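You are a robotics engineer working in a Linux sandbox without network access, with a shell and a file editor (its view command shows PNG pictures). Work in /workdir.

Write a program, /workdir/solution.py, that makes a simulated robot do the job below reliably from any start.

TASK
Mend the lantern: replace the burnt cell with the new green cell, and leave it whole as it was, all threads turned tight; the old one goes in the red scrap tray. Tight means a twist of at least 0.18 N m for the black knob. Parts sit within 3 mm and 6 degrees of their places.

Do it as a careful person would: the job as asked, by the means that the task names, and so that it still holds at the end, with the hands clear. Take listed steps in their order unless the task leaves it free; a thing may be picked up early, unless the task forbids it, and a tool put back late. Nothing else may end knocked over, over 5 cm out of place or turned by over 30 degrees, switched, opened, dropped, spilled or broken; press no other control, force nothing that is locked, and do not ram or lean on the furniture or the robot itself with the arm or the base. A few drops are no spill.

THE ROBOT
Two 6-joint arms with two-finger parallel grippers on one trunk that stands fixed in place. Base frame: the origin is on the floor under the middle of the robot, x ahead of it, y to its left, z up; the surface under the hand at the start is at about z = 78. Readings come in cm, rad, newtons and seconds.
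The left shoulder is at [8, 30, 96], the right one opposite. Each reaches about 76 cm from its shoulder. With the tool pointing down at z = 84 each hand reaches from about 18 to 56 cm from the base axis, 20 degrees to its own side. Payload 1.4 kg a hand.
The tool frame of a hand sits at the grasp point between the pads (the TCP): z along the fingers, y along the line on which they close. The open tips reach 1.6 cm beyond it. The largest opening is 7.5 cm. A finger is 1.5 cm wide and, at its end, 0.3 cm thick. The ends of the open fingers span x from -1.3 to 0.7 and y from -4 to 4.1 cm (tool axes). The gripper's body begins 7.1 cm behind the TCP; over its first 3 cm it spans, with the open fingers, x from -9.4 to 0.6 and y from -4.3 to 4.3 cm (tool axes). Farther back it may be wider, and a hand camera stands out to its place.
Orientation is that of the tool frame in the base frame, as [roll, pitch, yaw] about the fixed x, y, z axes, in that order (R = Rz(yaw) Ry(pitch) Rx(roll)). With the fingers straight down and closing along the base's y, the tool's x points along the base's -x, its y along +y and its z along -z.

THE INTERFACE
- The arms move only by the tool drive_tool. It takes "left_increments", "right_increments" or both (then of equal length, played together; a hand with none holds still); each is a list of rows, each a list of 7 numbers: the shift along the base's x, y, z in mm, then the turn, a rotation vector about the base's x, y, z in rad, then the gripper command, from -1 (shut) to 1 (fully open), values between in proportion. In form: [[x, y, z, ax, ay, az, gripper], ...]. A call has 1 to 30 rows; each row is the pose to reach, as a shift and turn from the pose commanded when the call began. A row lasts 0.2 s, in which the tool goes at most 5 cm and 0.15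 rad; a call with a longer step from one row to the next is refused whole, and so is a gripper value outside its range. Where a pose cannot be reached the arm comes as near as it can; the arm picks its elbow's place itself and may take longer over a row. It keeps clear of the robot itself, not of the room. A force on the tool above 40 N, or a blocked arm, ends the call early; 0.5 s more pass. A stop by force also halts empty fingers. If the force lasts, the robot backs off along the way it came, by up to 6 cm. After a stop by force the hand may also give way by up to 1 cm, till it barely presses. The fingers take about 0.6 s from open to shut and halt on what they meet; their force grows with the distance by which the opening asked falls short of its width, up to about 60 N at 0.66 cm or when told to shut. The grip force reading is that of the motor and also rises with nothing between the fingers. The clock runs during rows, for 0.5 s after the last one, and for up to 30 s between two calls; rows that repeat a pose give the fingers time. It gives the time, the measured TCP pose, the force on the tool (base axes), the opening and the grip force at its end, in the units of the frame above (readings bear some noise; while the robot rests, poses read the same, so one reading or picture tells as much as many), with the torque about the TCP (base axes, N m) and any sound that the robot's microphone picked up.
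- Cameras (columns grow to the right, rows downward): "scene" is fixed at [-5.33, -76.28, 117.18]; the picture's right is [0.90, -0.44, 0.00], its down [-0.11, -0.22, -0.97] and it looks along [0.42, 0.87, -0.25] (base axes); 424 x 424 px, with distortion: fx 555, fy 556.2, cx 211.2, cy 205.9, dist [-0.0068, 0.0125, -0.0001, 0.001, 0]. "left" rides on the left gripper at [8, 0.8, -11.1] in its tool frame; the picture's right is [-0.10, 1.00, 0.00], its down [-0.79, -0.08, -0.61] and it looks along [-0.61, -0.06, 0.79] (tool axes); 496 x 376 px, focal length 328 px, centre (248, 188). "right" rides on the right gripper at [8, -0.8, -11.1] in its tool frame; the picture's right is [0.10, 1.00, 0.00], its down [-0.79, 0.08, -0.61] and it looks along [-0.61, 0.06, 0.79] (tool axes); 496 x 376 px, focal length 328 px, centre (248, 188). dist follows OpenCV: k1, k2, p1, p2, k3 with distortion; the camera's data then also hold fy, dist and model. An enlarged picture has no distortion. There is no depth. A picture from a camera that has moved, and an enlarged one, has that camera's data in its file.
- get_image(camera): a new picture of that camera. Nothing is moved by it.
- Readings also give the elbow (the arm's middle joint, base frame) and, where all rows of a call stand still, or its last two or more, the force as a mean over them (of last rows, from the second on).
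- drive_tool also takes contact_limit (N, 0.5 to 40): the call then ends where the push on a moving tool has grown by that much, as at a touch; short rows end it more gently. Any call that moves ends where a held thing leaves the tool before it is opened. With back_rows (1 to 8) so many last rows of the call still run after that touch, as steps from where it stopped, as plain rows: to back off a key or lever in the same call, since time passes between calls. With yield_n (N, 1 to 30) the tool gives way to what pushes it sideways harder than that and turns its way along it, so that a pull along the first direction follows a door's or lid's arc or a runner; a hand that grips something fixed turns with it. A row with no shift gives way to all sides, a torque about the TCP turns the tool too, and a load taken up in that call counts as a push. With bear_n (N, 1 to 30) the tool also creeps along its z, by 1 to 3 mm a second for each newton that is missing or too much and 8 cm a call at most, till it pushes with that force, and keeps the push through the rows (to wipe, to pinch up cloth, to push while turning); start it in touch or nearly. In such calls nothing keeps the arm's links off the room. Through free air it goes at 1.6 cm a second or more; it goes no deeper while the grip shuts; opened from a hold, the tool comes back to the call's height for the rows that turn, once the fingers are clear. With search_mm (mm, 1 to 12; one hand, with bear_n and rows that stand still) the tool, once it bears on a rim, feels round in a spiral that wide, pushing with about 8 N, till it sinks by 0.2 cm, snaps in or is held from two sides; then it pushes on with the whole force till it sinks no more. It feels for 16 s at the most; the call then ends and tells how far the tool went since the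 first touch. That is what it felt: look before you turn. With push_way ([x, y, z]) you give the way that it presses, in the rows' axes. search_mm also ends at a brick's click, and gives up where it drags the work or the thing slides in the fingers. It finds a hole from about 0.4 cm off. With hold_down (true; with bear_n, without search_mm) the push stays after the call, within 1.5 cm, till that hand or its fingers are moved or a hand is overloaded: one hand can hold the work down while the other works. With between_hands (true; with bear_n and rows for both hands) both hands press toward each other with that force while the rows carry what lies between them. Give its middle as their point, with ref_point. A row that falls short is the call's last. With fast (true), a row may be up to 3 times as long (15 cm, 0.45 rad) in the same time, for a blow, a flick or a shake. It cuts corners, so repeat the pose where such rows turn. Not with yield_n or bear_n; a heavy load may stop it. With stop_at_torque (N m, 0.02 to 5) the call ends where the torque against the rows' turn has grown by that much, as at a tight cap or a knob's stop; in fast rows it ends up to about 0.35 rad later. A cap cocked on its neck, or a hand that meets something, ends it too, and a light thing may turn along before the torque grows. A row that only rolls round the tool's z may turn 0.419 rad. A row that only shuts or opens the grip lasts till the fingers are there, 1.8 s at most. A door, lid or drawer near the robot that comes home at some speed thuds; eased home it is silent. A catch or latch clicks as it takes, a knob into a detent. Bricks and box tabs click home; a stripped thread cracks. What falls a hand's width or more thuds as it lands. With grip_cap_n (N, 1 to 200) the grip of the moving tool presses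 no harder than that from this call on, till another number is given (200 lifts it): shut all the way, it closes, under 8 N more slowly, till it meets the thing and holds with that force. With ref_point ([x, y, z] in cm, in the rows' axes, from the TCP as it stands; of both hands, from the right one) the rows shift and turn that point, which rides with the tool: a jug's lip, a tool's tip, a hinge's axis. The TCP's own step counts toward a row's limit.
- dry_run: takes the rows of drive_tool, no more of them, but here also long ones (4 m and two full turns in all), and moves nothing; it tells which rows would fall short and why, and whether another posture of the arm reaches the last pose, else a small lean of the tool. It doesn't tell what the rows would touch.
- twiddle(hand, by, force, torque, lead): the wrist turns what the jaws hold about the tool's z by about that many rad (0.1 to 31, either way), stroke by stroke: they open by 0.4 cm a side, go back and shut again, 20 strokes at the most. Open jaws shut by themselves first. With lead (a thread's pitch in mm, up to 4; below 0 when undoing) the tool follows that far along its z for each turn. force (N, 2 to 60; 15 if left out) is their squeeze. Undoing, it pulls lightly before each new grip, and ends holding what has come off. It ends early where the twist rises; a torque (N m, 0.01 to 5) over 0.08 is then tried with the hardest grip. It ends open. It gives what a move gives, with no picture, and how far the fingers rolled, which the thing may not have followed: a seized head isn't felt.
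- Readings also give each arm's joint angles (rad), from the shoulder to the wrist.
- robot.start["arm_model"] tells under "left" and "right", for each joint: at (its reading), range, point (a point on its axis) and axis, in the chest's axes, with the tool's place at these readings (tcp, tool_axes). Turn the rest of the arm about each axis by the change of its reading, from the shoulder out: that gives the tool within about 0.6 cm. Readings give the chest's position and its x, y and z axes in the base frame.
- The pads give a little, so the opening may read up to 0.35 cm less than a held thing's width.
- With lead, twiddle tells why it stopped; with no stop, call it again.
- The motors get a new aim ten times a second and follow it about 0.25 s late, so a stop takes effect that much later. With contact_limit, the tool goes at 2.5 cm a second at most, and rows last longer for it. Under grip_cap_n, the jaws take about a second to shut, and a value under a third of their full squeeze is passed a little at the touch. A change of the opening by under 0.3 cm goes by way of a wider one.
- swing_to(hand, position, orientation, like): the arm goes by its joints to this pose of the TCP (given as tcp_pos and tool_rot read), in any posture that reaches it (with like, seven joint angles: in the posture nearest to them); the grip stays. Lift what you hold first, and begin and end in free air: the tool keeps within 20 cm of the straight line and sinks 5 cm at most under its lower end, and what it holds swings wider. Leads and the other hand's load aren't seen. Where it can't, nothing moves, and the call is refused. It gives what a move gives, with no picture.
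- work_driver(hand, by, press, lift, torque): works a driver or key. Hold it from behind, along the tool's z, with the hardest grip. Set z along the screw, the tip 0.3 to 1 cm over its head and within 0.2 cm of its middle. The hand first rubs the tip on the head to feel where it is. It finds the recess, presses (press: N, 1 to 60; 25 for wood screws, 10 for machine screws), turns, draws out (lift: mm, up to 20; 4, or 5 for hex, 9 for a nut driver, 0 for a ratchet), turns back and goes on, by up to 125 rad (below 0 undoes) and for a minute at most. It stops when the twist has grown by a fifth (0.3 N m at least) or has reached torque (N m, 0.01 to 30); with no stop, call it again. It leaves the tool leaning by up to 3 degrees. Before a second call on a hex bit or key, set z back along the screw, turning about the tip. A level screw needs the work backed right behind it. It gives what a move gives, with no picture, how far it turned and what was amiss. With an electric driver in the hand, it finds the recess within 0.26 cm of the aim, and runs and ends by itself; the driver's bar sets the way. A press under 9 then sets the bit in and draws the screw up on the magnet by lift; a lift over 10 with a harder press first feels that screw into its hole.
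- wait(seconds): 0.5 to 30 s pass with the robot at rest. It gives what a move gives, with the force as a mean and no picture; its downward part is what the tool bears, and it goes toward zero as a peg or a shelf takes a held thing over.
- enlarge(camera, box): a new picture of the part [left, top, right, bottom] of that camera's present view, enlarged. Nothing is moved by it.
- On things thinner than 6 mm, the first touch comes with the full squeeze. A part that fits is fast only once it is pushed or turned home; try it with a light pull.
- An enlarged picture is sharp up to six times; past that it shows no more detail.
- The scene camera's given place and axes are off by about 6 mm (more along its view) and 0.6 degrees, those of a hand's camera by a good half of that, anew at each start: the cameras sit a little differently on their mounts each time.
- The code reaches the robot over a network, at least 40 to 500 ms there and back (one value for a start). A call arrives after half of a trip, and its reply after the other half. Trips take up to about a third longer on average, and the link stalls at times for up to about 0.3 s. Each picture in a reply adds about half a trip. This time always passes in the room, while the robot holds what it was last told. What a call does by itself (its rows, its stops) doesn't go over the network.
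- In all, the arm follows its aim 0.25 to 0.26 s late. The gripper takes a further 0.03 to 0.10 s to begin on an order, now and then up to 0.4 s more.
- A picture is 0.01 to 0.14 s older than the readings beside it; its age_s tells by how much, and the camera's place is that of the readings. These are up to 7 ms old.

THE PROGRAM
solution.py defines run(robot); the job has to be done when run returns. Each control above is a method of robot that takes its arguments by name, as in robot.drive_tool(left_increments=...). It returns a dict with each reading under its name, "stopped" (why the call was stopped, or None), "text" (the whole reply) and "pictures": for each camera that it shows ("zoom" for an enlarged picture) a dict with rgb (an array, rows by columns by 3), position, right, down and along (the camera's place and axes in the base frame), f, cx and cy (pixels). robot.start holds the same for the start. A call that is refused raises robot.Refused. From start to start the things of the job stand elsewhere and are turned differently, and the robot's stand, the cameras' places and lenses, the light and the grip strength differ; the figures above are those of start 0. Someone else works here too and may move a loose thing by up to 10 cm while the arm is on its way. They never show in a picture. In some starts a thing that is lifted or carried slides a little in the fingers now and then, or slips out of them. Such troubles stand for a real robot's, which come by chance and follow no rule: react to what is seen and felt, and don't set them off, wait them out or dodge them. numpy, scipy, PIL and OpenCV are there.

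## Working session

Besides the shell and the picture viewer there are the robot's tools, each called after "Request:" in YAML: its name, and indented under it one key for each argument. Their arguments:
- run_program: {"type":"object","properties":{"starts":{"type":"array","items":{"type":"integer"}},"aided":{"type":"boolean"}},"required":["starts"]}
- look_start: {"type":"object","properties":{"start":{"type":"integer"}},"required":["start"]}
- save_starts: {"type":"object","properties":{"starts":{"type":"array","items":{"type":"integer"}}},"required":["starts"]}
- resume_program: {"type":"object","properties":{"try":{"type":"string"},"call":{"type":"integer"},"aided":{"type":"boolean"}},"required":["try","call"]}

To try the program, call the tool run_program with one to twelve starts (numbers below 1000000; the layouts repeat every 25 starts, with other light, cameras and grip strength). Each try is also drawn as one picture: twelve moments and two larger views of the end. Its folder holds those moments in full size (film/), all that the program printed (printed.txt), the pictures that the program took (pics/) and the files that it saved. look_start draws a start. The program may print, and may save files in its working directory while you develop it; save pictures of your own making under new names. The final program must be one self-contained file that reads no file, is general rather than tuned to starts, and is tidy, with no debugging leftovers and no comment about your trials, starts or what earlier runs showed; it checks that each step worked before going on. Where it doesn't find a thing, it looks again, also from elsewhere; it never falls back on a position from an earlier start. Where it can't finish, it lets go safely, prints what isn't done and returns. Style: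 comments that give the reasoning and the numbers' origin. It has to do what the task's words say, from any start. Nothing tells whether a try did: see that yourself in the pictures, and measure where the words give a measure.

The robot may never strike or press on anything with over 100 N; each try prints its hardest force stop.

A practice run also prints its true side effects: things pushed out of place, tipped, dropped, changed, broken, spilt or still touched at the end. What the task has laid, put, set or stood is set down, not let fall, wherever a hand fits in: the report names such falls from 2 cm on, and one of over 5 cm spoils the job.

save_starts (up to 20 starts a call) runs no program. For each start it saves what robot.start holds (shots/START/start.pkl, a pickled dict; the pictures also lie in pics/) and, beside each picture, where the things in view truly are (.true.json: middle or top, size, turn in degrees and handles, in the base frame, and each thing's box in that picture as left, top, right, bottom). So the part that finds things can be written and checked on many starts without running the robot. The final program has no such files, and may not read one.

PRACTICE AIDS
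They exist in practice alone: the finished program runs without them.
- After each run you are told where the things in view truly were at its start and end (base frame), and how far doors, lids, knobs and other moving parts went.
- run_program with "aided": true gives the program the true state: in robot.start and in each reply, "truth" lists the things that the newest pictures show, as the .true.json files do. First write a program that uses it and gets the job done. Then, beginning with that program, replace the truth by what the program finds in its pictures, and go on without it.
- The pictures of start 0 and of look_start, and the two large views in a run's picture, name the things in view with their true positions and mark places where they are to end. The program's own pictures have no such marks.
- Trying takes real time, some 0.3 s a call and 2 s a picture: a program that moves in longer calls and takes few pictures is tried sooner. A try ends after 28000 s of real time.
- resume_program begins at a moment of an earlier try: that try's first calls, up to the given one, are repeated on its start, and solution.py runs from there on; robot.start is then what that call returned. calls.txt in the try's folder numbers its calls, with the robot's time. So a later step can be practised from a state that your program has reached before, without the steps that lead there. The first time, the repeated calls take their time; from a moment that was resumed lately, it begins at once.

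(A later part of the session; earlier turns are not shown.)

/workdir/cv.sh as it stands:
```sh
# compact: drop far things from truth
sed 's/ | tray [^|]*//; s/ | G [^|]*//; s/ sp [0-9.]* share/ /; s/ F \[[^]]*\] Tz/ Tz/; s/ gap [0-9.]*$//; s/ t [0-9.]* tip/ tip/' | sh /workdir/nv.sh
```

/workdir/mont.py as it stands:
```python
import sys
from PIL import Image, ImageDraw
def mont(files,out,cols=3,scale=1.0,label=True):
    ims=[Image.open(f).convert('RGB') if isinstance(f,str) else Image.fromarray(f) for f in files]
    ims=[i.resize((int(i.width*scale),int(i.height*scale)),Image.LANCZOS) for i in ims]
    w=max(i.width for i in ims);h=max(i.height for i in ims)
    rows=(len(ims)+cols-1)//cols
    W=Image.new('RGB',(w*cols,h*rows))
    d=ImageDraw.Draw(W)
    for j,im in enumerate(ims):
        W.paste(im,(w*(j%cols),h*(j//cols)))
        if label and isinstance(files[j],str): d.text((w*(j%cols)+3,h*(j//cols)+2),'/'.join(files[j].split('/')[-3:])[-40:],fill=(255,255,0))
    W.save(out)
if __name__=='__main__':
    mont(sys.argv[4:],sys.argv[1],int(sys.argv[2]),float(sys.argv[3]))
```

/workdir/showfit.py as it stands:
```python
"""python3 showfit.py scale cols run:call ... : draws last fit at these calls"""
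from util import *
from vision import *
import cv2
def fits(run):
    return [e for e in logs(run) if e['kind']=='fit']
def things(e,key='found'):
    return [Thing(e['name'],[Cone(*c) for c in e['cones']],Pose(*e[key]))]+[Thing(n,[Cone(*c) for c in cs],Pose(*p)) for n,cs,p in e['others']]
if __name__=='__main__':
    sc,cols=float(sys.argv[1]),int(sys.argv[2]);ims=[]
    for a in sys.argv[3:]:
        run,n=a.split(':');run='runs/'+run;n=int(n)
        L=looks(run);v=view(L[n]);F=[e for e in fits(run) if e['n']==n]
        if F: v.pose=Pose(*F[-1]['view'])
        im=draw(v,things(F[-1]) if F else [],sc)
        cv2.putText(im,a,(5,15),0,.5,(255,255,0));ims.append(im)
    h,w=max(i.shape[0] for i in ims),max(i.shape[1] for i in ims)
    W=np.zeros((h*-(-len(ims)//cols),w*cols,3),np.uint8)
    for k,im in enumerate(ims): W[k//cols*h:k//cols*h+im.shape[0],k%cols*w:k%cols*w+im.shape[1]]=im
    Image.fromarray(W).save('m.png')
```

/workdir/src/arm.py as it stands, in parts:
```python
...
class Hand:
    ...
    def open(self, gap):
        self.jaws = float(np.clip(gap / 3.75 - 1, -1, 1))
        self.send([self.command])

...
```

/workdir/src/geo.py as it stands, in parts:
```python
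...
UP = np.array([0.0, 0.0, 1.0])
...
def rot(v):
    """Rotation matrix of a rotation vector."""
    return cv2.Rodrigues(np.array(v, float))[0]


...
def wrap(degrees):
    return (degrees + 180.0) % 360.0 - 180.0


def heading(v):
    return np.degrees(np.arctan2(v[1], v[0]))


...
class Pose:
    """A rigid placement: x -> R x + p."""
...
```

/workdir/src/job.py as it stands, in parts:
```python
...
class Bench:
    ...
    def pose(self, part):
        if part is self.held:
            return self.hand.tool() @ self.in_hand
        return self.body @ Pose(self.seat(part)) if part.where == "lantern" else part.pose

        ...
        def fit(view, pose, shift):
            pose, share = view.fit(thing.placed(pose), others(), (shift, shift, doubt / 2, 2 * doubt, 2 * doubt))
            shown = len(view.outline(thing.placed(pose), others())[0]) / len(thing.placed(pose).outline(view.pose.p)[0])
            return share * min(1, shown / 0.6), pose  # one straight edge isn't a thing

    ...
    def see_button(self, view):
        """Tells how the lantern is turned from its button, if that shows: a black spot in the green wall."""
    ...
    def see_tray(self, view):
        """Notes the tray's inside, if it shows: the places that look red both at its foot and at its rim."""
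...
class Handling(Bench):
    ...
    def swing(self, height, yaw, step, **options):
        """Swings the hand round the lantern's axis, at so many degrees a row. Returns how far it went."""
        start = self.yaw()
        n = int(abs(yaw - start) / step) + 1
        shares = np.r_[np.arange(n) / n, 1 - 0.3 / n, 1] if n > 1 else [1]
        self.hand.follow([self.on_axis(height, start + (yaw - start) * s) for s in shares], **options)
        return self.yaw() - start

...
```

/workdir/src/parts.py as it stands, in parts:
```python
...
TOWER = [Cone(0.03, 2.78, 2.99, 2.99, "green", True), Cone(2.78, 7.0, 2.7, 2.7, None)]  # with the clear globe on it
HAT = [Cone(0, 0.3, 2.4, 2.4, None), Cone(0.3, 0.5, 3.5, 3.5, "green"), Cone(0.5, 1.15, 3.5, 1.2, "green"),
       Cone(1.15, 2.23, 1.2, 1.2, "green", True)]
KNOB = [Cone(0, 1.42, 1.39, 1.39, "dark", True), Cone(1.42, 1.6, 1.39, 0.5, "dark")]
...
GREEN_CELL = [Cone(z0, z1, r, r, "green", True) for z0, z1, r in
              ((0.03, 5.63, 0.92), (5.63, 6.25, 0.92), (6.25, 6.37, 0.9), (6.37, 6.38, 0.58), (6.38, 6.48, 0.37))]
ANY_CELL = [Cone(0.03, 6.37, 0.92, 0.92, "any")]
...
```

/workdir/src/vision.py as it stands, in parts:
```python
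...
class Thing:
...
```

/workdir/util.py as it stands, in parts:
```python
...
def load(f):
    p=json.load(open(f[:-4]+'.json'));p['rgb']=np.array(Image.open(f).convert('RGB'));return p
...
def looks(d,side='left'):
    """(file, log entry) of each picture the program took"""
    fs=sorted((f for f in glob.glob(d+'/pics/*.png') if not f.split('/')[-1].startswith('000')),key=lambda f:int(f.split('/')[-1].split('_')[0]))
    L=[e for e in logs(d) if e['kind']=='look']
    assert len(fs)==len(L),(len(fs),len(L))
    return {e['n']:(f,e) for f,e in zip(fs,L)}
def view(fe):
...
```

```bash
cd /workdir; for s in 1 3 10; do echo == $s; python3 - <<E
from util import *
L=looks('runs/016_start$s')
print([n for n in L if 200<n<275])
E
grep -n -E 'STEP (6|7)|> (set_down|let_go|lower)|see_tray' runs/016_start$s/notes.txt | sed -n 1,30p | cut -c1-100 | tail -12; done
```

```text
== 1
[201, 204, 207, 217, 219, 220, 222, 225, 227, 233, 235, 237, 245, 247, 251, 253, 254, 256, 258, 261, 265, 267, 268, 270, 272]
295:  < see_tray True  rise 0.60
313:  < see_tray True  rise 0.60
315:  > set_down [48.  -4.5 79.2] 0 tray
320:  > lower 
322:  > let_go tray
384:  > lower 
386:  > let_go lantern
412:  > lower  0.5
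460:  > lower 
462:  > let_go lantern
504:  > lower 
506:  > let_go lantern
== 3
[201, 211, 213, 214, 216, 219, 221, 227, 229, 231, 239, 241, 245, 247, 248, 250, 252, 257, 261, 263, 264, 266, 268, 271]
277:  < see_tray True  rise 0.60
295:  < see_tray True  rise 0.60
297:  > set_down [35.5 -5.  79.2] 0 tray
302:  > lower 
304:  > let_go tray
551:  > lower 
553:  > let_go lantern
577:  > lower  0.5
624:  > lower 
626:  > let_go lantern
667:  > lower 
669:  > let_go lantern
== 10
[203, 205, 211, 213, 214, 217, 220, 229, 231, 232, 234, 237, 239, 245, 247, 249, 257, 259, 263, 266, 268, 269, 271, 273]
314:  < see_tray True  rise 0.60
332:  < see_tray True  rise 0.60
334:  > set_down [42.  -3.5 79.2] 0 tray
339:  > lower 
341:  > let_go tray
389:  > lower 
391:  > let_go lantern
417:  > lower  0.5
464:  > lower 
466:  > let_go lantern
510:  > lower 
512:  > let_go lantern
```

```bash
cd /workdir; python3 showfit.py 1 3 016_start1:222 016_start1:235 016_start1:245 016_start3:216 016_start3:229 016_start3:239 016_start10:234 016_start10:247 016_start10:257; sed -n 290,330p runs/016_start1/notes.txt | sh cv.sh | cut -c1-200
```

```text
 fit 220 lantern .88 foot [43.05 25.05 .13] tilt [-. -.] moved [-.03 -. .13]
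 = rel head -98 || gc 36 28.6 82 y102 | gc 44.3 24.9 82.5 y170 | T 36.7 52.7 82.1 y-44| H 41.6 43 79.9 y-56 | K 36.6 8.5 79.6 y-102 | bc 41.4 25.3 82.5 y170 | B 42.9 25.1 86.2 y170
 < see_wells 264 rise .60
STEP 7 put the burnt cell in the tray call 220 t 502.5 real 1151
 mv 221 tip [17.63 11.18 23.09] err [.11 -.09 .09] [-.1 .3 .3] P 0 Tz -.03
 < see_tray True rise .60
 < tray_place [41. -2.5 79.2] 28 rise .60
 > take burnt cell -6.5 30
 mv 224 tip [36.22 26.6 9.76] err [-.19 -.12 -.01] [.1 .5 -.] P 0 Tz -.02
 fit 225 lantern .91 foot [43.03 25.02 .16] tilt [-.1 .1] moved [-.03 -.01 .16]
 = rel head -102 || gc 36 28.6 82 y102 | gc 44.3 24.9 82.5 y170 | T 36.7 52.7 82.1 y-44| H 41.6 43 79.9 y-56 | K 36.6 8.5 79.6 y-102 | bc 41.4 25.3 82.5 y170 | B 42.9 25.1 86.2 y170
 mv 226 tip [39.92 25.82 6.87] err [-.15 .02 .06] [.1 . .2] P 0 Tz -.04
 fit 227 lantern .91 foot [42.96 25.05 .15] tilt [-.1 .1] moved [-.07 .04 .15]
 = rel head -102 || gc 36 28.6 82 y102 | gc 44.3 24.9 82.5 y170 | T 36.7 52.7 82.1 y-44| H 41.6 43 79.9 y-56 | K 36.6 8.5 79.6 y-102 | bc 41.4 25.3 82.5 y170 | B 42.9 25.1 86.2 y170
 mv 228 tip [41.25 25.5 5.77] err [.04 .02 -.02] [-. -.2 -.] P 0 Tz -.06
 shut 20 1.75 16.8
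 > lift burnt cell True
 mv 230 tip [41.41 25.41 6.47] err [.12 .02 -.08] [. . -.] P 0 Tz 0
 mv 231 tip [41.18 25.47 11.55] err [-.11 .02 -.05] [. .3 -.] P 0 Tz .01
 mv 232 tip [37.51 26.35 11.67] err [.1 -.01 .06] [.1 -.3 .] P 0 Tz .06
 fit 233 burnt cell .60 foot [37.8 26.24 6.51] tilt [-.5 .1] moved [-. -.04 .01]
 = held [2.84 -.05 6.2] pitch -.3 || gc 36 28.6 82 y102 | gc 44.3 24.9 82.5 y170 | T 36.7 52.7 82.1 y-44| H 41.6 43 79.9 y-56 | K 36.6 8.5 79.6 y-102 | bc 37.5 26.3 88.4 y170 t1 | B 42.9 25.1 86.2 y17
 mv 234 tip [35.02 3.37 12.79] err [. -.03 -.14] [-.1 .4 -.2] P 0 Tz .03
 < see_tray True rise .60
 < tray_place [48. -4.5 79.2] 30.2 rise .60
 > set_down [48. -4.5 79.2] 0 tray
 mv 236 tip [46.38 -2.97 10.28] err [.03 .11 .23] [-.3 -.2 .1] P 0 Tz -.04
 fit 237 burnt cell .62 foot [46.58 -3.14 5.01] tilt [-.2 .3] moved [.01 .05 -.12]
 = held [2.92 -. 6.29] pitch -.3 || gc 36 28.6 82 y102 | T 36.7 52.7 82.1 y-44| H 41.6 43 79.9 y-56 | K 36.6 8.5 79.6 y-102 | bc 46.2 -2.9 86.8 y143
 mv 238 tip [47.67 -4.33 7.29] err [-.12 -.07 .11] [.1 . -.1] P 0 Tz .02
 > lower 
 mv 239 tip [47.86 -4.49 5.87] err [.11 -.08 .79] [-.3 -.4 -.1] P .5 Tz -.02
 > let_go tray
 mv 242 tip [43.99 -1.27 9.66] err [-.04 .01 -.25] [.2 .2 -.] P 0 Tz .03
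STEP 8 put in the new cell call 242 t 548.6 real 1223
 > fetch new cell 30
 < way_in (0, 30) new cell [36.71 28.57 78.64] [30, 36, 42, 48, 54] rise .60
 > take new cell 0 30
 mv 244 tip [31.32 28.75 9.29] err [-.02 -.04 .25] [-.1 -.4 -.1] P 0 Tz .06
 fit 245 new cell .89 foot [36.41 28.5 -.22] tilt [. -.] moved [-.29 -.07 -.06]
 = rel head -102 || gc 36 28.6 82 y102 | gc 44.3 24.9 82.5 y170 | T 36.7 52.7 82.1 y-44| H 41.6 43 79.9 y-56 | K 36.6 8.5 79.6 y-102 | bc 47.8 -4.6 82.4 y143 | B 42.9 25.1 86.2 y170
```

View /workdir/m.png

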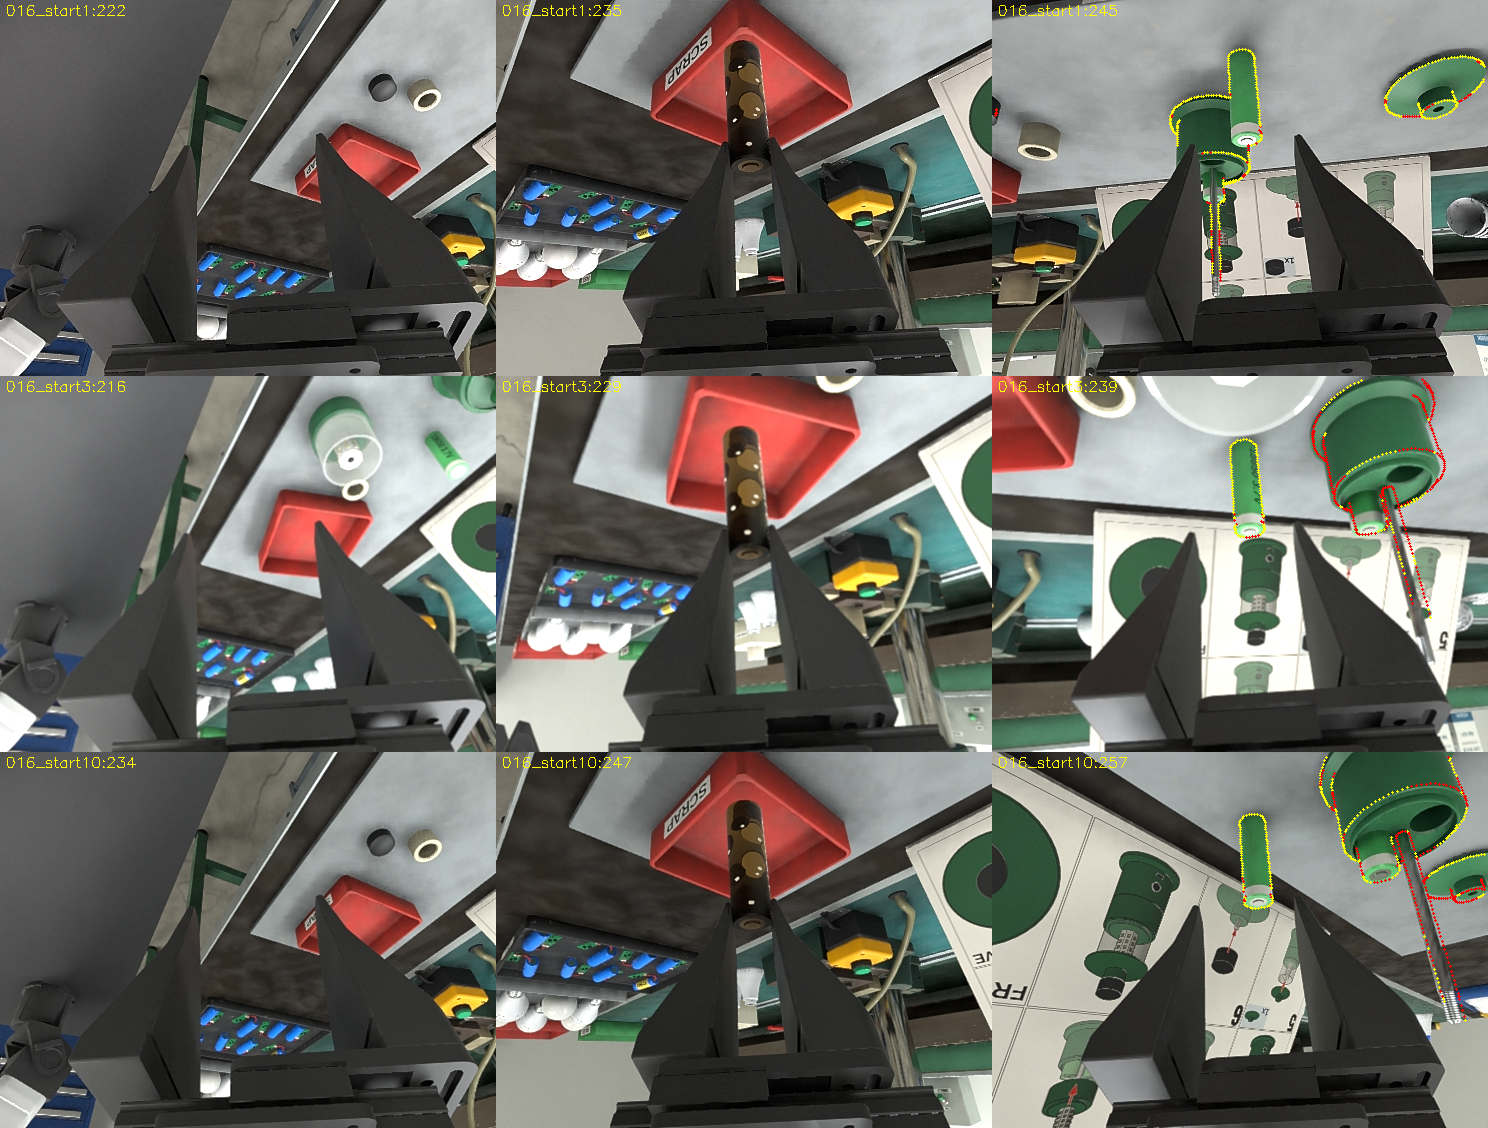

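```bash
cd /workdir; cat > t15.py <<'E'
from util import *
from job import *
from showfit import fits,things
def tr(e,name):
    t=[t for t in e['truth'] or [] if t['name']==name and 'centre' in t]
    return t[0] if t else None
for s in (0,1,3,5,10,19):
    run=f'runs/016_start{s}';L=looks(run)
    b=Bench.__new__(Bench)
    out=[]
    for n,fe in L.items():
        if 'zoom' in fe[0]: continue
        v=view(fe);b.tray=None
        ok=b.see_tray(v);t=tr(fe[1],'red scrap tray')
        red=(v.maps['red']>0.4)&(v.covered==0)
        if ok:
            x,y,d=b.tray[np.argmax(b.tray[:,2])]
            out.append(f"{n}:OK d{d:.1f} off {np.round(np.array([x,y])-t['centre'][:2],1) if t else (x,y)}")
        elif red.sum()>2500: out.append(f"{n}:no({red.sum()})")
    print(s,'; '.join(out))
E
python3 t15.py
```

```text
0 9:no(3499); 11:OK d4.2 off (np.float64(40.0), np.float64(-13.0)); 13:no(3649); 17:no(5317); 21:OK d4.8 off (np.float64(37.5), np.float64(-15.0)); 23:OK d5.6 off (np.float64(39.0), np.float64(-14.5)); 25:OK d4.2 off (np.float64(37.0), np.float64(-15.5)); 27:OK d5.0 off [-3.5  0. ]; 30:OK d4.5 off (np.float64(41.0), np.float64(-13.0)); 33:no(4313); 42:no(4535); 52:no(4722); 62:no(4742); 72:no(4962); 82:no(5055); 92:no(5194); 101:no(5264); 111:no(5632); 119:no(5653); 129:no(5587); 155:OK d4.5 off (np.float64(41.0), np.float64(-12.5)); 157:no(5751); 175:no(5264); 177:no(4085)
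1 5:OK d4.8 off (np.float64(37.5), np.float64(-3.0)); 9:no(4907); 13:no(5976); 17:no(3020); 21:OK d4.6 off (np.float64(42.0), np.float64(-3.0)); 23:OK d5.0 off (np.float64(41.5), np.float64(-3.5)); 25:OK d4.6 off (np.float64(42.0), np.float64(-3.0)); 30:no(4177); 33:OK d5.5 off (np.float64(44.0), np.float64(-4.0)); 41:OK d5.2 off (np.float64(44.5), np.float64(-3.0)); 49:OK d5.5 off (np.float64(44.5), np.float64(-4.0)); 56:OK d5.5 off (np.float64(44.5), np.float64(-4.0)); 63:OK d5.4 off (np.float64(44.5), np.float64(-4.5)); 70:OK d5.5 off (np.float64(44.5), np.float64(-4.0)); 77:OK d5.5 off (np.float64(44.5), np.float64(-4.5)); 84:OK d5.5 off (np.float64(44.5), np.float64(-4.5)); 91:OK d5.5 off (np.float64(44.5), np.float64(-4.5)); 98:OK d5.4 off (np.float64(44.5), np.float64(-4.5)); 107:OK d5.5 off (np.float64(44.5), np.float64(-4.5)); 114:OK d5.2 off (np.float64(44.5), np.float64(-4.5)); 121:OK d5.5 off (np.float64(44.5), np.float64(-4.5)); 128:OK d5.3 off (np.float64(44.5), np.float64(-5.0)); 138:OK d5.2 off (np.float64(44.5), np.float64(-4.5)); 160:no(2800); 163:no(2850); 200:no(5002); 204:no(3444); 217:no(3312); 219:no(4808); 222:OK d4.5 off (np.float64(41.0), np.float64(-3.0)); 225:no(3861); 235:OK d5.5 off [-0.5 -0.5]; 254:no(4151); 256:no(2849); 268:no(3937); 270:no(2775); 281:no(3182); 283:no(4937); 286:no(3402); 300:no(3074); 302:no(4653); 315:no(2989); 343:no(3512); 356:no(3060); 359:no(4885); 361:no(3423); 368:no(3666); 499:no(3514); 501:no(3039)
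3 5:OK d5.1 off (np.float64(36.0), np.float64(-3.0)); 7:no(5514); 9:OK d5.7 off (np.float64(36.5), np.float64(-3.5)); 13:OK d4.3 off (np.float64(34.5), np.float64(-3.5)); 15:no(3462); 17:no(6807); 21:OK d5.1 off (np.float64(35.0), np.float64(-4.5)); 23:OK d5.8 off (np.float64(35.5), np.float64(-4.5)); 25:OK d5.3 off (np.float64(35.0), np.float64(-4.5)); 27:no(14433); 30:OK d4.2 off (np.float64(37.5), np.float64(-3.0)); 33:OK d4.7 off [-2.1  0.9]; 43:no(2557); 51:no(2563); 59:OK d4.7 off [-2.1  0.9]; 69:no(2539); 77:no(2544); 85:OK d4.7 off [-2.1  0.9]; 93:no(2691); 102:OK d4.2 off [-2.6  0.9]; 110:no(2718); 118:OK d4.4 off [-2.1  0.9]; 130:OK d4.1 off [-2.6  1.4]; 156:no(8496); 158:no(5781); 176:no(5644); 178:no(2663); 192:no(2866); 194:OK d4.3 off (np.float64(35.5), np.float64(-3.0)); 198:no(7753); 211:no(8388); 213:OK d5.0 off (np.float64(36.5), np.float64(-3.5)); 216:OK d5.3 off (np.float64(35.0), np.float64(-4.5)); 219:OK d4.2 off [0.4 1.4]; 221:no(2802); 229:OK d5.9 off [-1.1 -0.6]; 239:no(7436); 241:no(2791); 248:OK d4.7 off (np.float64(37.0), np.float64(-4.0)); 250:no(5720); 252:no(6244); 257:no(5840); 264:OK d4.6 off (np.float64(36.5), np.float64(-3.0)); 266:no(5694); 268:no(6226); 271:no(5734); 278:OK d4.9 off (np.float64(36.5), np.float64(-4.0)); 280:no(5693); 282:no(6336); 288:no(5991); 295:OK d4.4 off [0.4 0.9]; 297:no(5915); 299:no(6597); 303:no(6326); 310:OK d4.6 off (np.float64(37.0), np.float64(-3.5)); 312:no(5831); 314:no(6256); 318:no(6222); 328:OK d4.2 off [0.4 1.9]; 330:no(5969); 332:no(6515); 338:no(6520); 345:OK d4.1 off [0.9 0.4]; 347:no(6117); 349:no(6599); 355:no(6472); 362:OK d4.2 off (np.float64(37.0), np.float64(-3.0)); 364:no(5635); 366:no(6036); 372:no(6162); 379:no(5380); 381:no(5908); 383:no(6058); 388:no(5642); 394:no(5303); 396:OK d4.7 off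 (np.float64(36.5), np.float64(-3.0)); 399:no(7817); 402:no(3380); 411:no(7759); 413:OK d4.9 off (np.float64(36.5), np.float64(-4.0)); 426:no(7349); 428:no(6839); 430:no(5404); 434:no(4048); 440:no(5827); 452:no(7897); 454:no(7782); 456:no(6116); 459:no(5373); 465:no(7621); 478:OK d4.1 off (np.float64(37.0), np.float64(-2.0)); 480:no(8225); 482:no(7154); 491:OK d4.2 off (np.float64(37.0), np.float64(-2.5)); 493:no(8067); 495:no(6991); 613:no(7098); 615:OK d4.2 off (np.float64(37.0), np.float64(-2.5))
5 7:no(3800); 15:OK d4.6 off [-3.  0.]; 19:no(2548); 21:OK d6.0 off [-1. -1.]; 25:OK d6.0 off [-1. -1.]; 39:OK d6.0 off [-1.5 -0.5]; 42:OK d6.0 off [ 0.  -1.5]; 45:OK d5.9 off [-2. -1.]; 53:OK d5.6 off [-2.  -0.5]; 62:OK d6.0 off [-1.5  0. ]; 71:OK d5.5 off [-2.  0.]; 79:OK d5.5 off [-2.   0.5]; 86:OK d5.5 off [-2.   0.5]; 93:OK d5.5 off [-2.  0.]; 100:OK d5.5 off [-2.  0.]; 107:OK d5.5 off [-2.   0.5]; 116:OK d5.5 off [-2.  0.]; 125:OK d5.6 off [-2.  0.]; 133:OK d5.7 off [-2.  0.]; 141:OK d5.6 off [-0.5  0. ]; 150:OK d5.6 off [-1.5  0. ]; 157:OK d5.6 off [-1.   0.5]; 166:OK d5.5 off [-2.5  0. ]; 173:OK d5.5 off [-2.5  0. ]; 185:OK d5.3 off [0. 0.]; 196:OK d4.9 off [-1.  0.]; 220:OK d6.0 off [-0.5 -0.5]; 222:OK d4.8 off [0.5 0.5]; 240:OK d4.3 off [-1.5  1. ]; 242:no(5421)
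10 5:OK d4.6 off (np.float64(42.5), np.float64(-3.0)); 9:OK d4.3 off (np.float64(47.5), np.float64(-3.0)); 13:no(6149); 17:no(2942); 21:OK d4.9 off (np.float64(41.5), np.float64(-2.0)); 23:OK d5.0 off (np.float64(41.0), np.float64(-3.5)); 25:OK d4.9 off (np.float64(41.0), np.float64(-2.5)); 29:OK d5.0 off (np.float64(41.0), np.float64(-3.5)); 31:no(3280); 33:no(3677); 42:no(4384); 45:OK d6.0 off (np.float64(43.0), np.float64(-3.0)); 54:OK d6.0 off (np.float64(43.0), np.float64(-3.0)); 63:OK d6.0 off (np.float64(43.0), np.float64(-3.5)); 70:OK d6.1 off (np.float64(43.0), np.float64(-3.5)); 78:OK d6.0 off (np.float64(43.0), np.float64(-3.5)); 87:OK d6.0 off (np.float64(42.5), np.float64(-3.5)); 94:OK d6.1 off (np.float64(43.0), np.float64(-3.5)); 101:OK d6.0 off (np.float64(42.5), np.float64(-3.5)); 110:OK d6.3 off (np.float64(43.0), np.float64(-3.5)); 117:OK d6.1 off (np.float64(42.5), np.float64(-3.5)); 126:OK d6.2 off (np.float64(42.5), np.float64(-3.5)); 133:OK d6.0 off (np.float64(42.5), np.float64(-3.5)); 140:OK d6.5 off (np.float64(42.5), np.float64(-3.5)); 150:OK d6.0 off (np.float64(42.0), np.float64(-4.0)); 172:no(3887); 175:no(4079); 195:no(2685); 213:no(5681); 217:no(4571); 229:no(3284); 231:no(4406); 234:OK d4.6 off (np.float64(41.0), np.float64(-2.5)); 237:no(2755); 247:OK d6.0 off [-0.5  0. ]; 269:no(3311); 285:no(2622); 287:no(4096); 290:no(3086); 304:no(3237); 306:no(4077); 319:no(2914); 346:no(3845); 361:no(2632); 364:no(5164); 366:no(4407); 374:no(3855); 522:no(2543)
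19 7:no(8110); 9:no(4508); 13:no(4570); 15:no(3947); 17:OK d4.9 off [-1.2 -1.6]; 30:OK d5.5 off [ 0.3 -0.1]; 33:OK d4.5 off [-1.2 -3.1]; 42:OK d4.5 off [-0.2 -3.1]; 49:OK d4.5 off [-0.2 -3.1]; 56:OK d4.6 off [-1.2 -3.1]; 63:OK d4.6 off [-0.7 -3.1]; 77:OK d4.6 off [-0.7 -3.1]; 85:OK d4.6 off [-1.7 -3.1]; 92:OK d4.6 off [-1.7 -3.1]; 148:no(3350); 172:OK d6.0 off [-0.2 -1.6]; 174:OK d5.0 off [0.8 0.9]; 191:OK d4.9 off [-1.2  0.4]; 193:no(7076)
```

```bash
cd /workdir; python3 - <<'E'
from util import *
for s in (0,1,3,5,10,19):
    run=f'runs/016_start{s}';L=looks(run);seen=[]
    for n,(f,e) in L.items():
        for t in e['truth'] or []:
            if t['name']=='red scrap tray':
                k=(tuple(t.get('centre',())),t.get('yaw'),tuple(t.get('size',())))
                if k not in [x[1] for x in seen]: seen.append((n,k))
    print(s,seen)
import json
for s in range(25):
    for f in glob.glob(f'shots/{s}/pics/*.true.json')+glob.glob(f'shots/{s}/*.true.json'):
        d=json.load(open(f));d=d if isinstance(d,list) else d.get('things',d)
        t=[t for t in d if 'tray' in t['name'] and 'centre' in t]
        if t: print(s,t[0]['centre'],t[0].get('yaw'),end=' | ');break
E
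```

```text
0 [(2, ((), -90.0, (10.8, 11.8))), (7, ((42.5, -13.5, 80.5), -90.0, (12.0, 13.0, 3.5))), (138, ((42.4, -13.5, 80.5), -90.0, (12.0, 13.0, 3.5)))]
1 [(2, ((), -90.0, (10.8, 11.8))), (15, ((42.5, -3.5, 80.5), -90.0, (12.0, 13.0, 3.5))), (359, ((42.6, -3.5, 80.5), -90.0, (12.0, 13.0, 3.5)))]
3 [(2, ((), 15.0, (10.8, 11.8))), (7, ((36.6, -4.4, 80.5), 15.0, (12.0, 13.0, 3.5)))]
5 [(2, ((), -90.0, (10.8, 11.8))), (2, ((47.5, -23.5, 80.5), -90.0, (12.0, 13.0, 3.5)))]
10 [(2, ((), -90.0, (10.8, 11.8))), (15, ((42.5, -3.5, 80.5), -90.0, (12.0, 13.0, 3.5)))]
19 [(2, ((), -177.0, (10.8, 11.8))), (7, ((50.2, -8.9, 80.5), -177.0, (12.0, 13.0, 3.5)))]
0 [42.5, -13.5, 80.5] -90.0 | 5 [47.5, -23.5, 80.5] -90.0 | 9 [47.5, -13.5, 80.5] -90.0 | 11 [52.1, -12.9, 80.5] 53.0 | 13 [43.1, -9.3, 80.5] 154.0 | 14 [47.5, -8.5, 80.5] -90.0 | 16 [42.5, -23.5, 80.5] -90.0 | 18 [51.5, -50.0, 79.1] -90.0 | 20 [47.5, -18.5, 80.5] -90.0 | 21 [35.4, -12.5, 80.5] 80.0 | 22 [47.5, -13.5, 80.5] -90.0 | 24 [47.5, -18.5, 80.5] -90.0 | 
```

```bash
cd /workdir; cat > t16.py <<'E'
from util import *
from job import *
from showfit import fits,things
def tr(e,name):
    t=[t for t in e['truth'] or [] if t['name']==name and 'centre' in t]
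    return t[0] if t else None
CON={'new cell':GREEN_CELL,'burnt cell':ANY_CELL,'hat':HAT,'knob':KNOB,'light tower':TOWER}
for s in (0,1,3,5,10,19):
    run=f'runs/016_start{s}';L=looks(run);F=fits(run)
    b=Bench.__new__(Bench);out=[];o2=[];o3=[]
    for e in F:
        n=e['n']
        if n not in L: continue
        if e['name']=='lantern' and e['share']>.55 and e['spread'][0]>=1:
            v=view(L[n]);v.pose=Pose(*e['view']);P=Pose(*e['found'])
            b.body=Pose(P.p,rot(swing(UP,P.axis)));b.button=None
            t=tr(L[n][1],'lantern body')
            ok=b.see_button(v)
            if t:
                facing=wrap(heading(v.pose.p-P.p)-(t['yaw']-90))
                if ok: out.append(f"{n}:{wrap(b.button-(t['yaw']-90)):.0f}@{facing:.0f}")
                elif abs(facing)<50: out.append(f"{n}:MISS@{facing:.0f}")
        elif e['name']!='lantern':
            v=view(L[n]);v.pose=Pose(*e['view']);th=things(e,'prior');t=Thing(e['name'],CON[e['name']],th[0].pose)
            if e['aside'] is not None:
                near,wide=(v.fit(t,[],sp,e['aside']) for sp in ((0.2, 0.07, 0.2, 1.5, 1.5), (0.7, 0.07, 0.7, 8, 1.5)))
                o2.append(f"{n}{e['name'][:2]} {e['share']:.2f}>{near[1]:.2f}/{wide[1]:.2f} d{np.linalg.norm(near[0].p-e['found'][0]):.2f}")
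            elif e['name']=='new cell':
                p,sh=v.fit(t,th[1:],e['spread']);o3.append(f"{n} {e['share']:.2f}>{sh:.2f} d{np.linalg.norm(p.p-e['found'][0]):.2f}")
    print(s,'BTN',' '.join(out));print('  HELD','; '.join(o2));print('  CELL','; '.join(o3))
E
python3 t16.py
```

```text
0 BTN 7:-1@-4 9:-0@-26 13:1@-30 15:-1@17 17:-0@-28 30:1@-29 155:0@-49
  HELD 144kn 0.95>1.00/1.00 d0.02; 146kn 1.00>1.00/1.00 d0.01; 164ha 0.86>0.85/0.85 d0.01; 166ha 0.83>0.84/0.84 d0.01; 184li 0.92>0.90/0.90 d0.04; 187li 0.86>0.86/0.84 d0.01; 190li 0.88>0.90/0.86 d0.01; 193li 0.90>0.90/0.94 d0.02
  CELL 25 0.95>0.90 d0.09; 25 0.94>0.89 d0.09; 25 0.94>0.90 d0.05; 25 0.29>0.25 d0.29; 27 0.93>0.84 d0.14
1 BTN 7:-6@13 9:-5@-14 13:0@-13 15:-1@34 17:0@-12 30:0@-9 163:MISS@-14 182:1@-15 204:1@-14 300:1@-16 302:1@-19 315:MISS@-15 343:0@-15 368:0@-16
  HELD 152kn 1.00>1.00/1.00 d0.01; 154kn 1.00>1.00/1.00 d0.02; 171ha 0.75>0.75/0.75 d0.00; 173ha 0.87>0.88/0.88 d0.01; 190li 0.71>0.71/0.71 d0.01; 192li 1.00>1.00/1.00 d0.03; 233bu 0.60>0.73/0.69 d0.07; 237bu 0.62>0.78/0.71 d0.15; 251ne 0.23>0.94/0.96 d0.40; 251ne 0.41>0.94/0.96 d1.03; 253ne 0.21>0.72/0.70 d0.39; 253ne 0.46>0.72/0.70 d1.08; 265ne 0.40>0.52/0.82 d0.34; 265ne 0.54>0.52/0.82 d0.40; 267ne 0.47>0.44/0.74 d0.36; 267ne 0.63>0.44/0.74 d0.74; 312li 1.00>1.00/1.00 d0.01; 314li 0.86>0.82/0.82 d0.02; 340ha 0.88>0.88/0.88 d0.00; 342ha 0.72>0.73/0.73 d0.00; 365kn 0.98>1.00/1.00 d0.02; 367kn 1.00>1.00/1.00 d0.00
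  CELL 25 0.53>0.56 d0.34; 25 0.90>0.91 d0.02; 25 0.40>0.36 d1.05; 25 0.86>0.88 d0.08; 27 0.95>0.79 d0.12; 245 0.89>0.75 d0.30; 247 0.89>0.81 d0.29; 281 0.83>0.00 d0.02
3 BTN 7:1@4 9:2@-20 13:-0@-24 15:-1@23 17:0@-22 30:1@-21 156:7@-23 176:1@-23 198:1@-25 411:0@-29 413:1@-31 426:MISS@-28 452:-0@-28 478:1@-28 491:0@-28 615:1@-50
  HELD 145kn 0.72>0.72/0.72 d0.00; 147kn 0.33>0.66/0.66 d0.05; 147kn 0.49>0.66/0.66 d0.71; 165ha 0.80>0.80/0.80 d0.00; 167ha 0.81>0.81/0.81 d0.00; 184li 0.87>0.87/0.87 d0.00; 186li 0.98>0.98/0.98 d0.00; 227bu 0.58>0.72/0.76 d0.13; 231bu 0.67>0.76/0.79 d0.02; 245ne 0.36>0.93/0.94 d0.12; 245ne 0.63>0.93/0.94 d0.79; 247ne 0.59>0.62/0.62 d0.07; 261ne 0.60>0.56/0.47 d0.08; 263ne 0.56>0.58/0.61 d0.06; 275ne 0.45>0.67/0.65 d0.09; 275ne 0.41>0.67/0.65 d0.24; 277ne 0.37>0.64/0.63 d0.12; 277ne 0.57>0.64/0.63 d0.55; 292ne 0.45>0.47/0.58 d0.05; 292ne 0.49>0.47/0.58 d0.06; 294ne 0.50>0.58/0.62 d0.06; 294ne 0.60>0.58/0.62 d0.15; 307ne 0.47>0.53/0.64 d0.08; 307ne 0.46>0.53/0.64 d0.31; 309ne 0.61>0.62/0.64 d0.07; 322ne 0.46>0.56/0.59 d0.06; 322ne 0.38>0.56/0.59 d0.10; 325ne 0.49>0.58/0.65 d0.14; 325ne 0.54>0.58/0.65 d0.14; 327ne 0.54>0.58/0.62 d0.11; 327ne 0.56>0.58/0.62 d0.16; 342ne 0.57>0.69/0.59 d0.11; 344ne 0.71>0.68/0.58 d0.06; 359ne 0.75>0.75/0.67 d0.09; 361ne 0.84>0.70/0.80 d0.02; 376ne 0.77>0.68/0.70 d0.03; 378ne 0.80>0.76/0.73 d0.09; 423li 1.00>1.00/1.00 d0.00; 425li 0.94>0.94/0.94 d0.00; 449ha 0.87>0.87/0.87 d0.01; 451ha 0.86>0.85/0.85 d0.00; 475kn 1.00>1.00/1.00 d0.00; 477kn 0.93>0.93/0.93 d0.01; 488kn 0.85>0.85/0.85 d0.01; 490kn 0.85>0.85/0.85 d0.01
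  CELL 25 0.74>0.70 d0.13; 25 0.17>0.20 d0.32; 25 0.44>0.36 d0.32; 25 0.22>0.19 d0.24; 27 0.90>0.82 d0.18; 239 0.87>0.92 d0.07; 241 0.91>0.87 d0.07; 394 0.69>0.00 d0.01
5 BTN 7:1@-11 9:3@-35 13:-1@9 15:2@-36 42:MISS@-34 220:2@-40 240:2@-39
  HELD 209kn 0.55>0.55/0.75 d0.01; 209kn 0.70>0.55/0.75 d0.04; 211kn 0.79>0.74/0.76 d0.02; 229ha 0.83>0.84/0.84 d0.00; 231ha 0.86>0.86/0.86 d0.00; 248li 0.98>0.98/0.96 d0.00; 251li 0.98>0.98/0.98 d0.00; 254li 0.93>0.93/0.93 d0.00; 257li 0.93>0.93/0.93 d0.01
  CELL 23 0.41>0.44 d0.18; 23 0.56>0.29 d0.63; 25 0.82>0.46 d0.59; 25 0.84>0.86 d0.16; 25 0.44>0.44 d0.50; 25 0.82>0.84 d0.02; 27 0.11>0.09 d0.17; 29 0.10>0.11 d0.25; 31 0.92>0.96 d0.04; 31 0.90>0.74 d0.43; 33 0.45>0.39 d0.32; 35 0.43>0.43 d0.35; 37 0.88>0.95 d0.06; 37 0.79>0.47 d1.22; 37 0.83>0.81 d0.19; 37 0.54>0.69 d0.32; 39 0.91>0.95 d0.04
10 BTN 7:3@12 9:4@-12 13:1@-12 15:-1@35 17:1@-11 42:1@-8 175:MISS@-17 195:-0@-16 217:0@-17 304:1@-15 306:1@-19 319:MISS@-15 346:1@-15 374:0@-16
  HELD 164kn 0.85>0.85/0.90 d0.01; 166kn 0.85>0.89/0.89 d0.02; 184ha 0.80>0.79/0.79 d0.00; 186ha 0.87>0.86/0.86 d0.00; 203li 0.77>0.77/0.81 d0.00; 205li 1.00>1.00/1.00 d0.01; 245bu 0.71>0.72/0.78 d0.06; 249bu 0.77>0.78/0.83 d0.04; 263ne 0.71>0.83/0.85 d0.03; 266ne 0.65>0.80/0.85 d0.03; 268ne 0.71>0.72/0.78 d0.03; 316li 0.98>1.00/1.00 d0.03; 318li 0.84>0.82/0.80 d0.02; 343ha 0.89>0.88/0.88 d0.01; 345ha 0.80>0.83/0.81 d0.01; 371kn 1.00>1.00/1.00 d0.00; 373kn 0.95>0.95/0.95 d0.01
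  CELL 25 0.67>0.55 d0.09; 25 0.61>0.79 d0.17; 25 0.43>0.45 d1.26; 25 0.40>0.41 d0.18; 27 0.11>0.06 d0.29; 29 0.65>0.48 d0.16; 29 0.83>0.78 d0.10; 29 0.83>0.84 d0.14; 29 0.81>0.82 d0.40; 31 0.04>0.04 d0.39; 33 0.04>0.07 d0.51; 35 0.21>0.19 d0.34; 35 0.26>0.30 d0.05; 37 0.93>0.84 d0.06; 37 0.69>0.57 d0.15; 37 0.80>0.75 d0.36; 37 0.00>0.00 d0.00; 39 0.90>0.85 d0.10; 257 0.88>0.95 d0.08; 259 0.84>0.96 d0.03; 285 0.74>0.00 d0.05
19 BTN 7:-3@2 9:-1@-24 13:1@-26 15:-1@21 17:1@-24 30:MISS@-21 172:4@-32 191:2@-32
  HELD 161kn 0.64>0.67/0.69 d0.02; 163kn 0.79>0.79/0.85 d0.01; 180ha 0.80>0.78/0.78 d0.01; 182ha 0.86>0.86/0.86 d0.00; 199li 0.94>0.96/0.94 d0.01; 202li 0.96>0.98/0.98 d0.00; 205li 0.96>0.98/0.98 d0.01; 208li 0.91>0.89/0.89 d0.04
  CELL 25 0.85>0.80 d0.04; 25 0.43>0.45 d0.06; 25 0.36>0.39 d0.05; 25 0.59>0.61 d0.22; 27 0.91>0.83 d0.18
```

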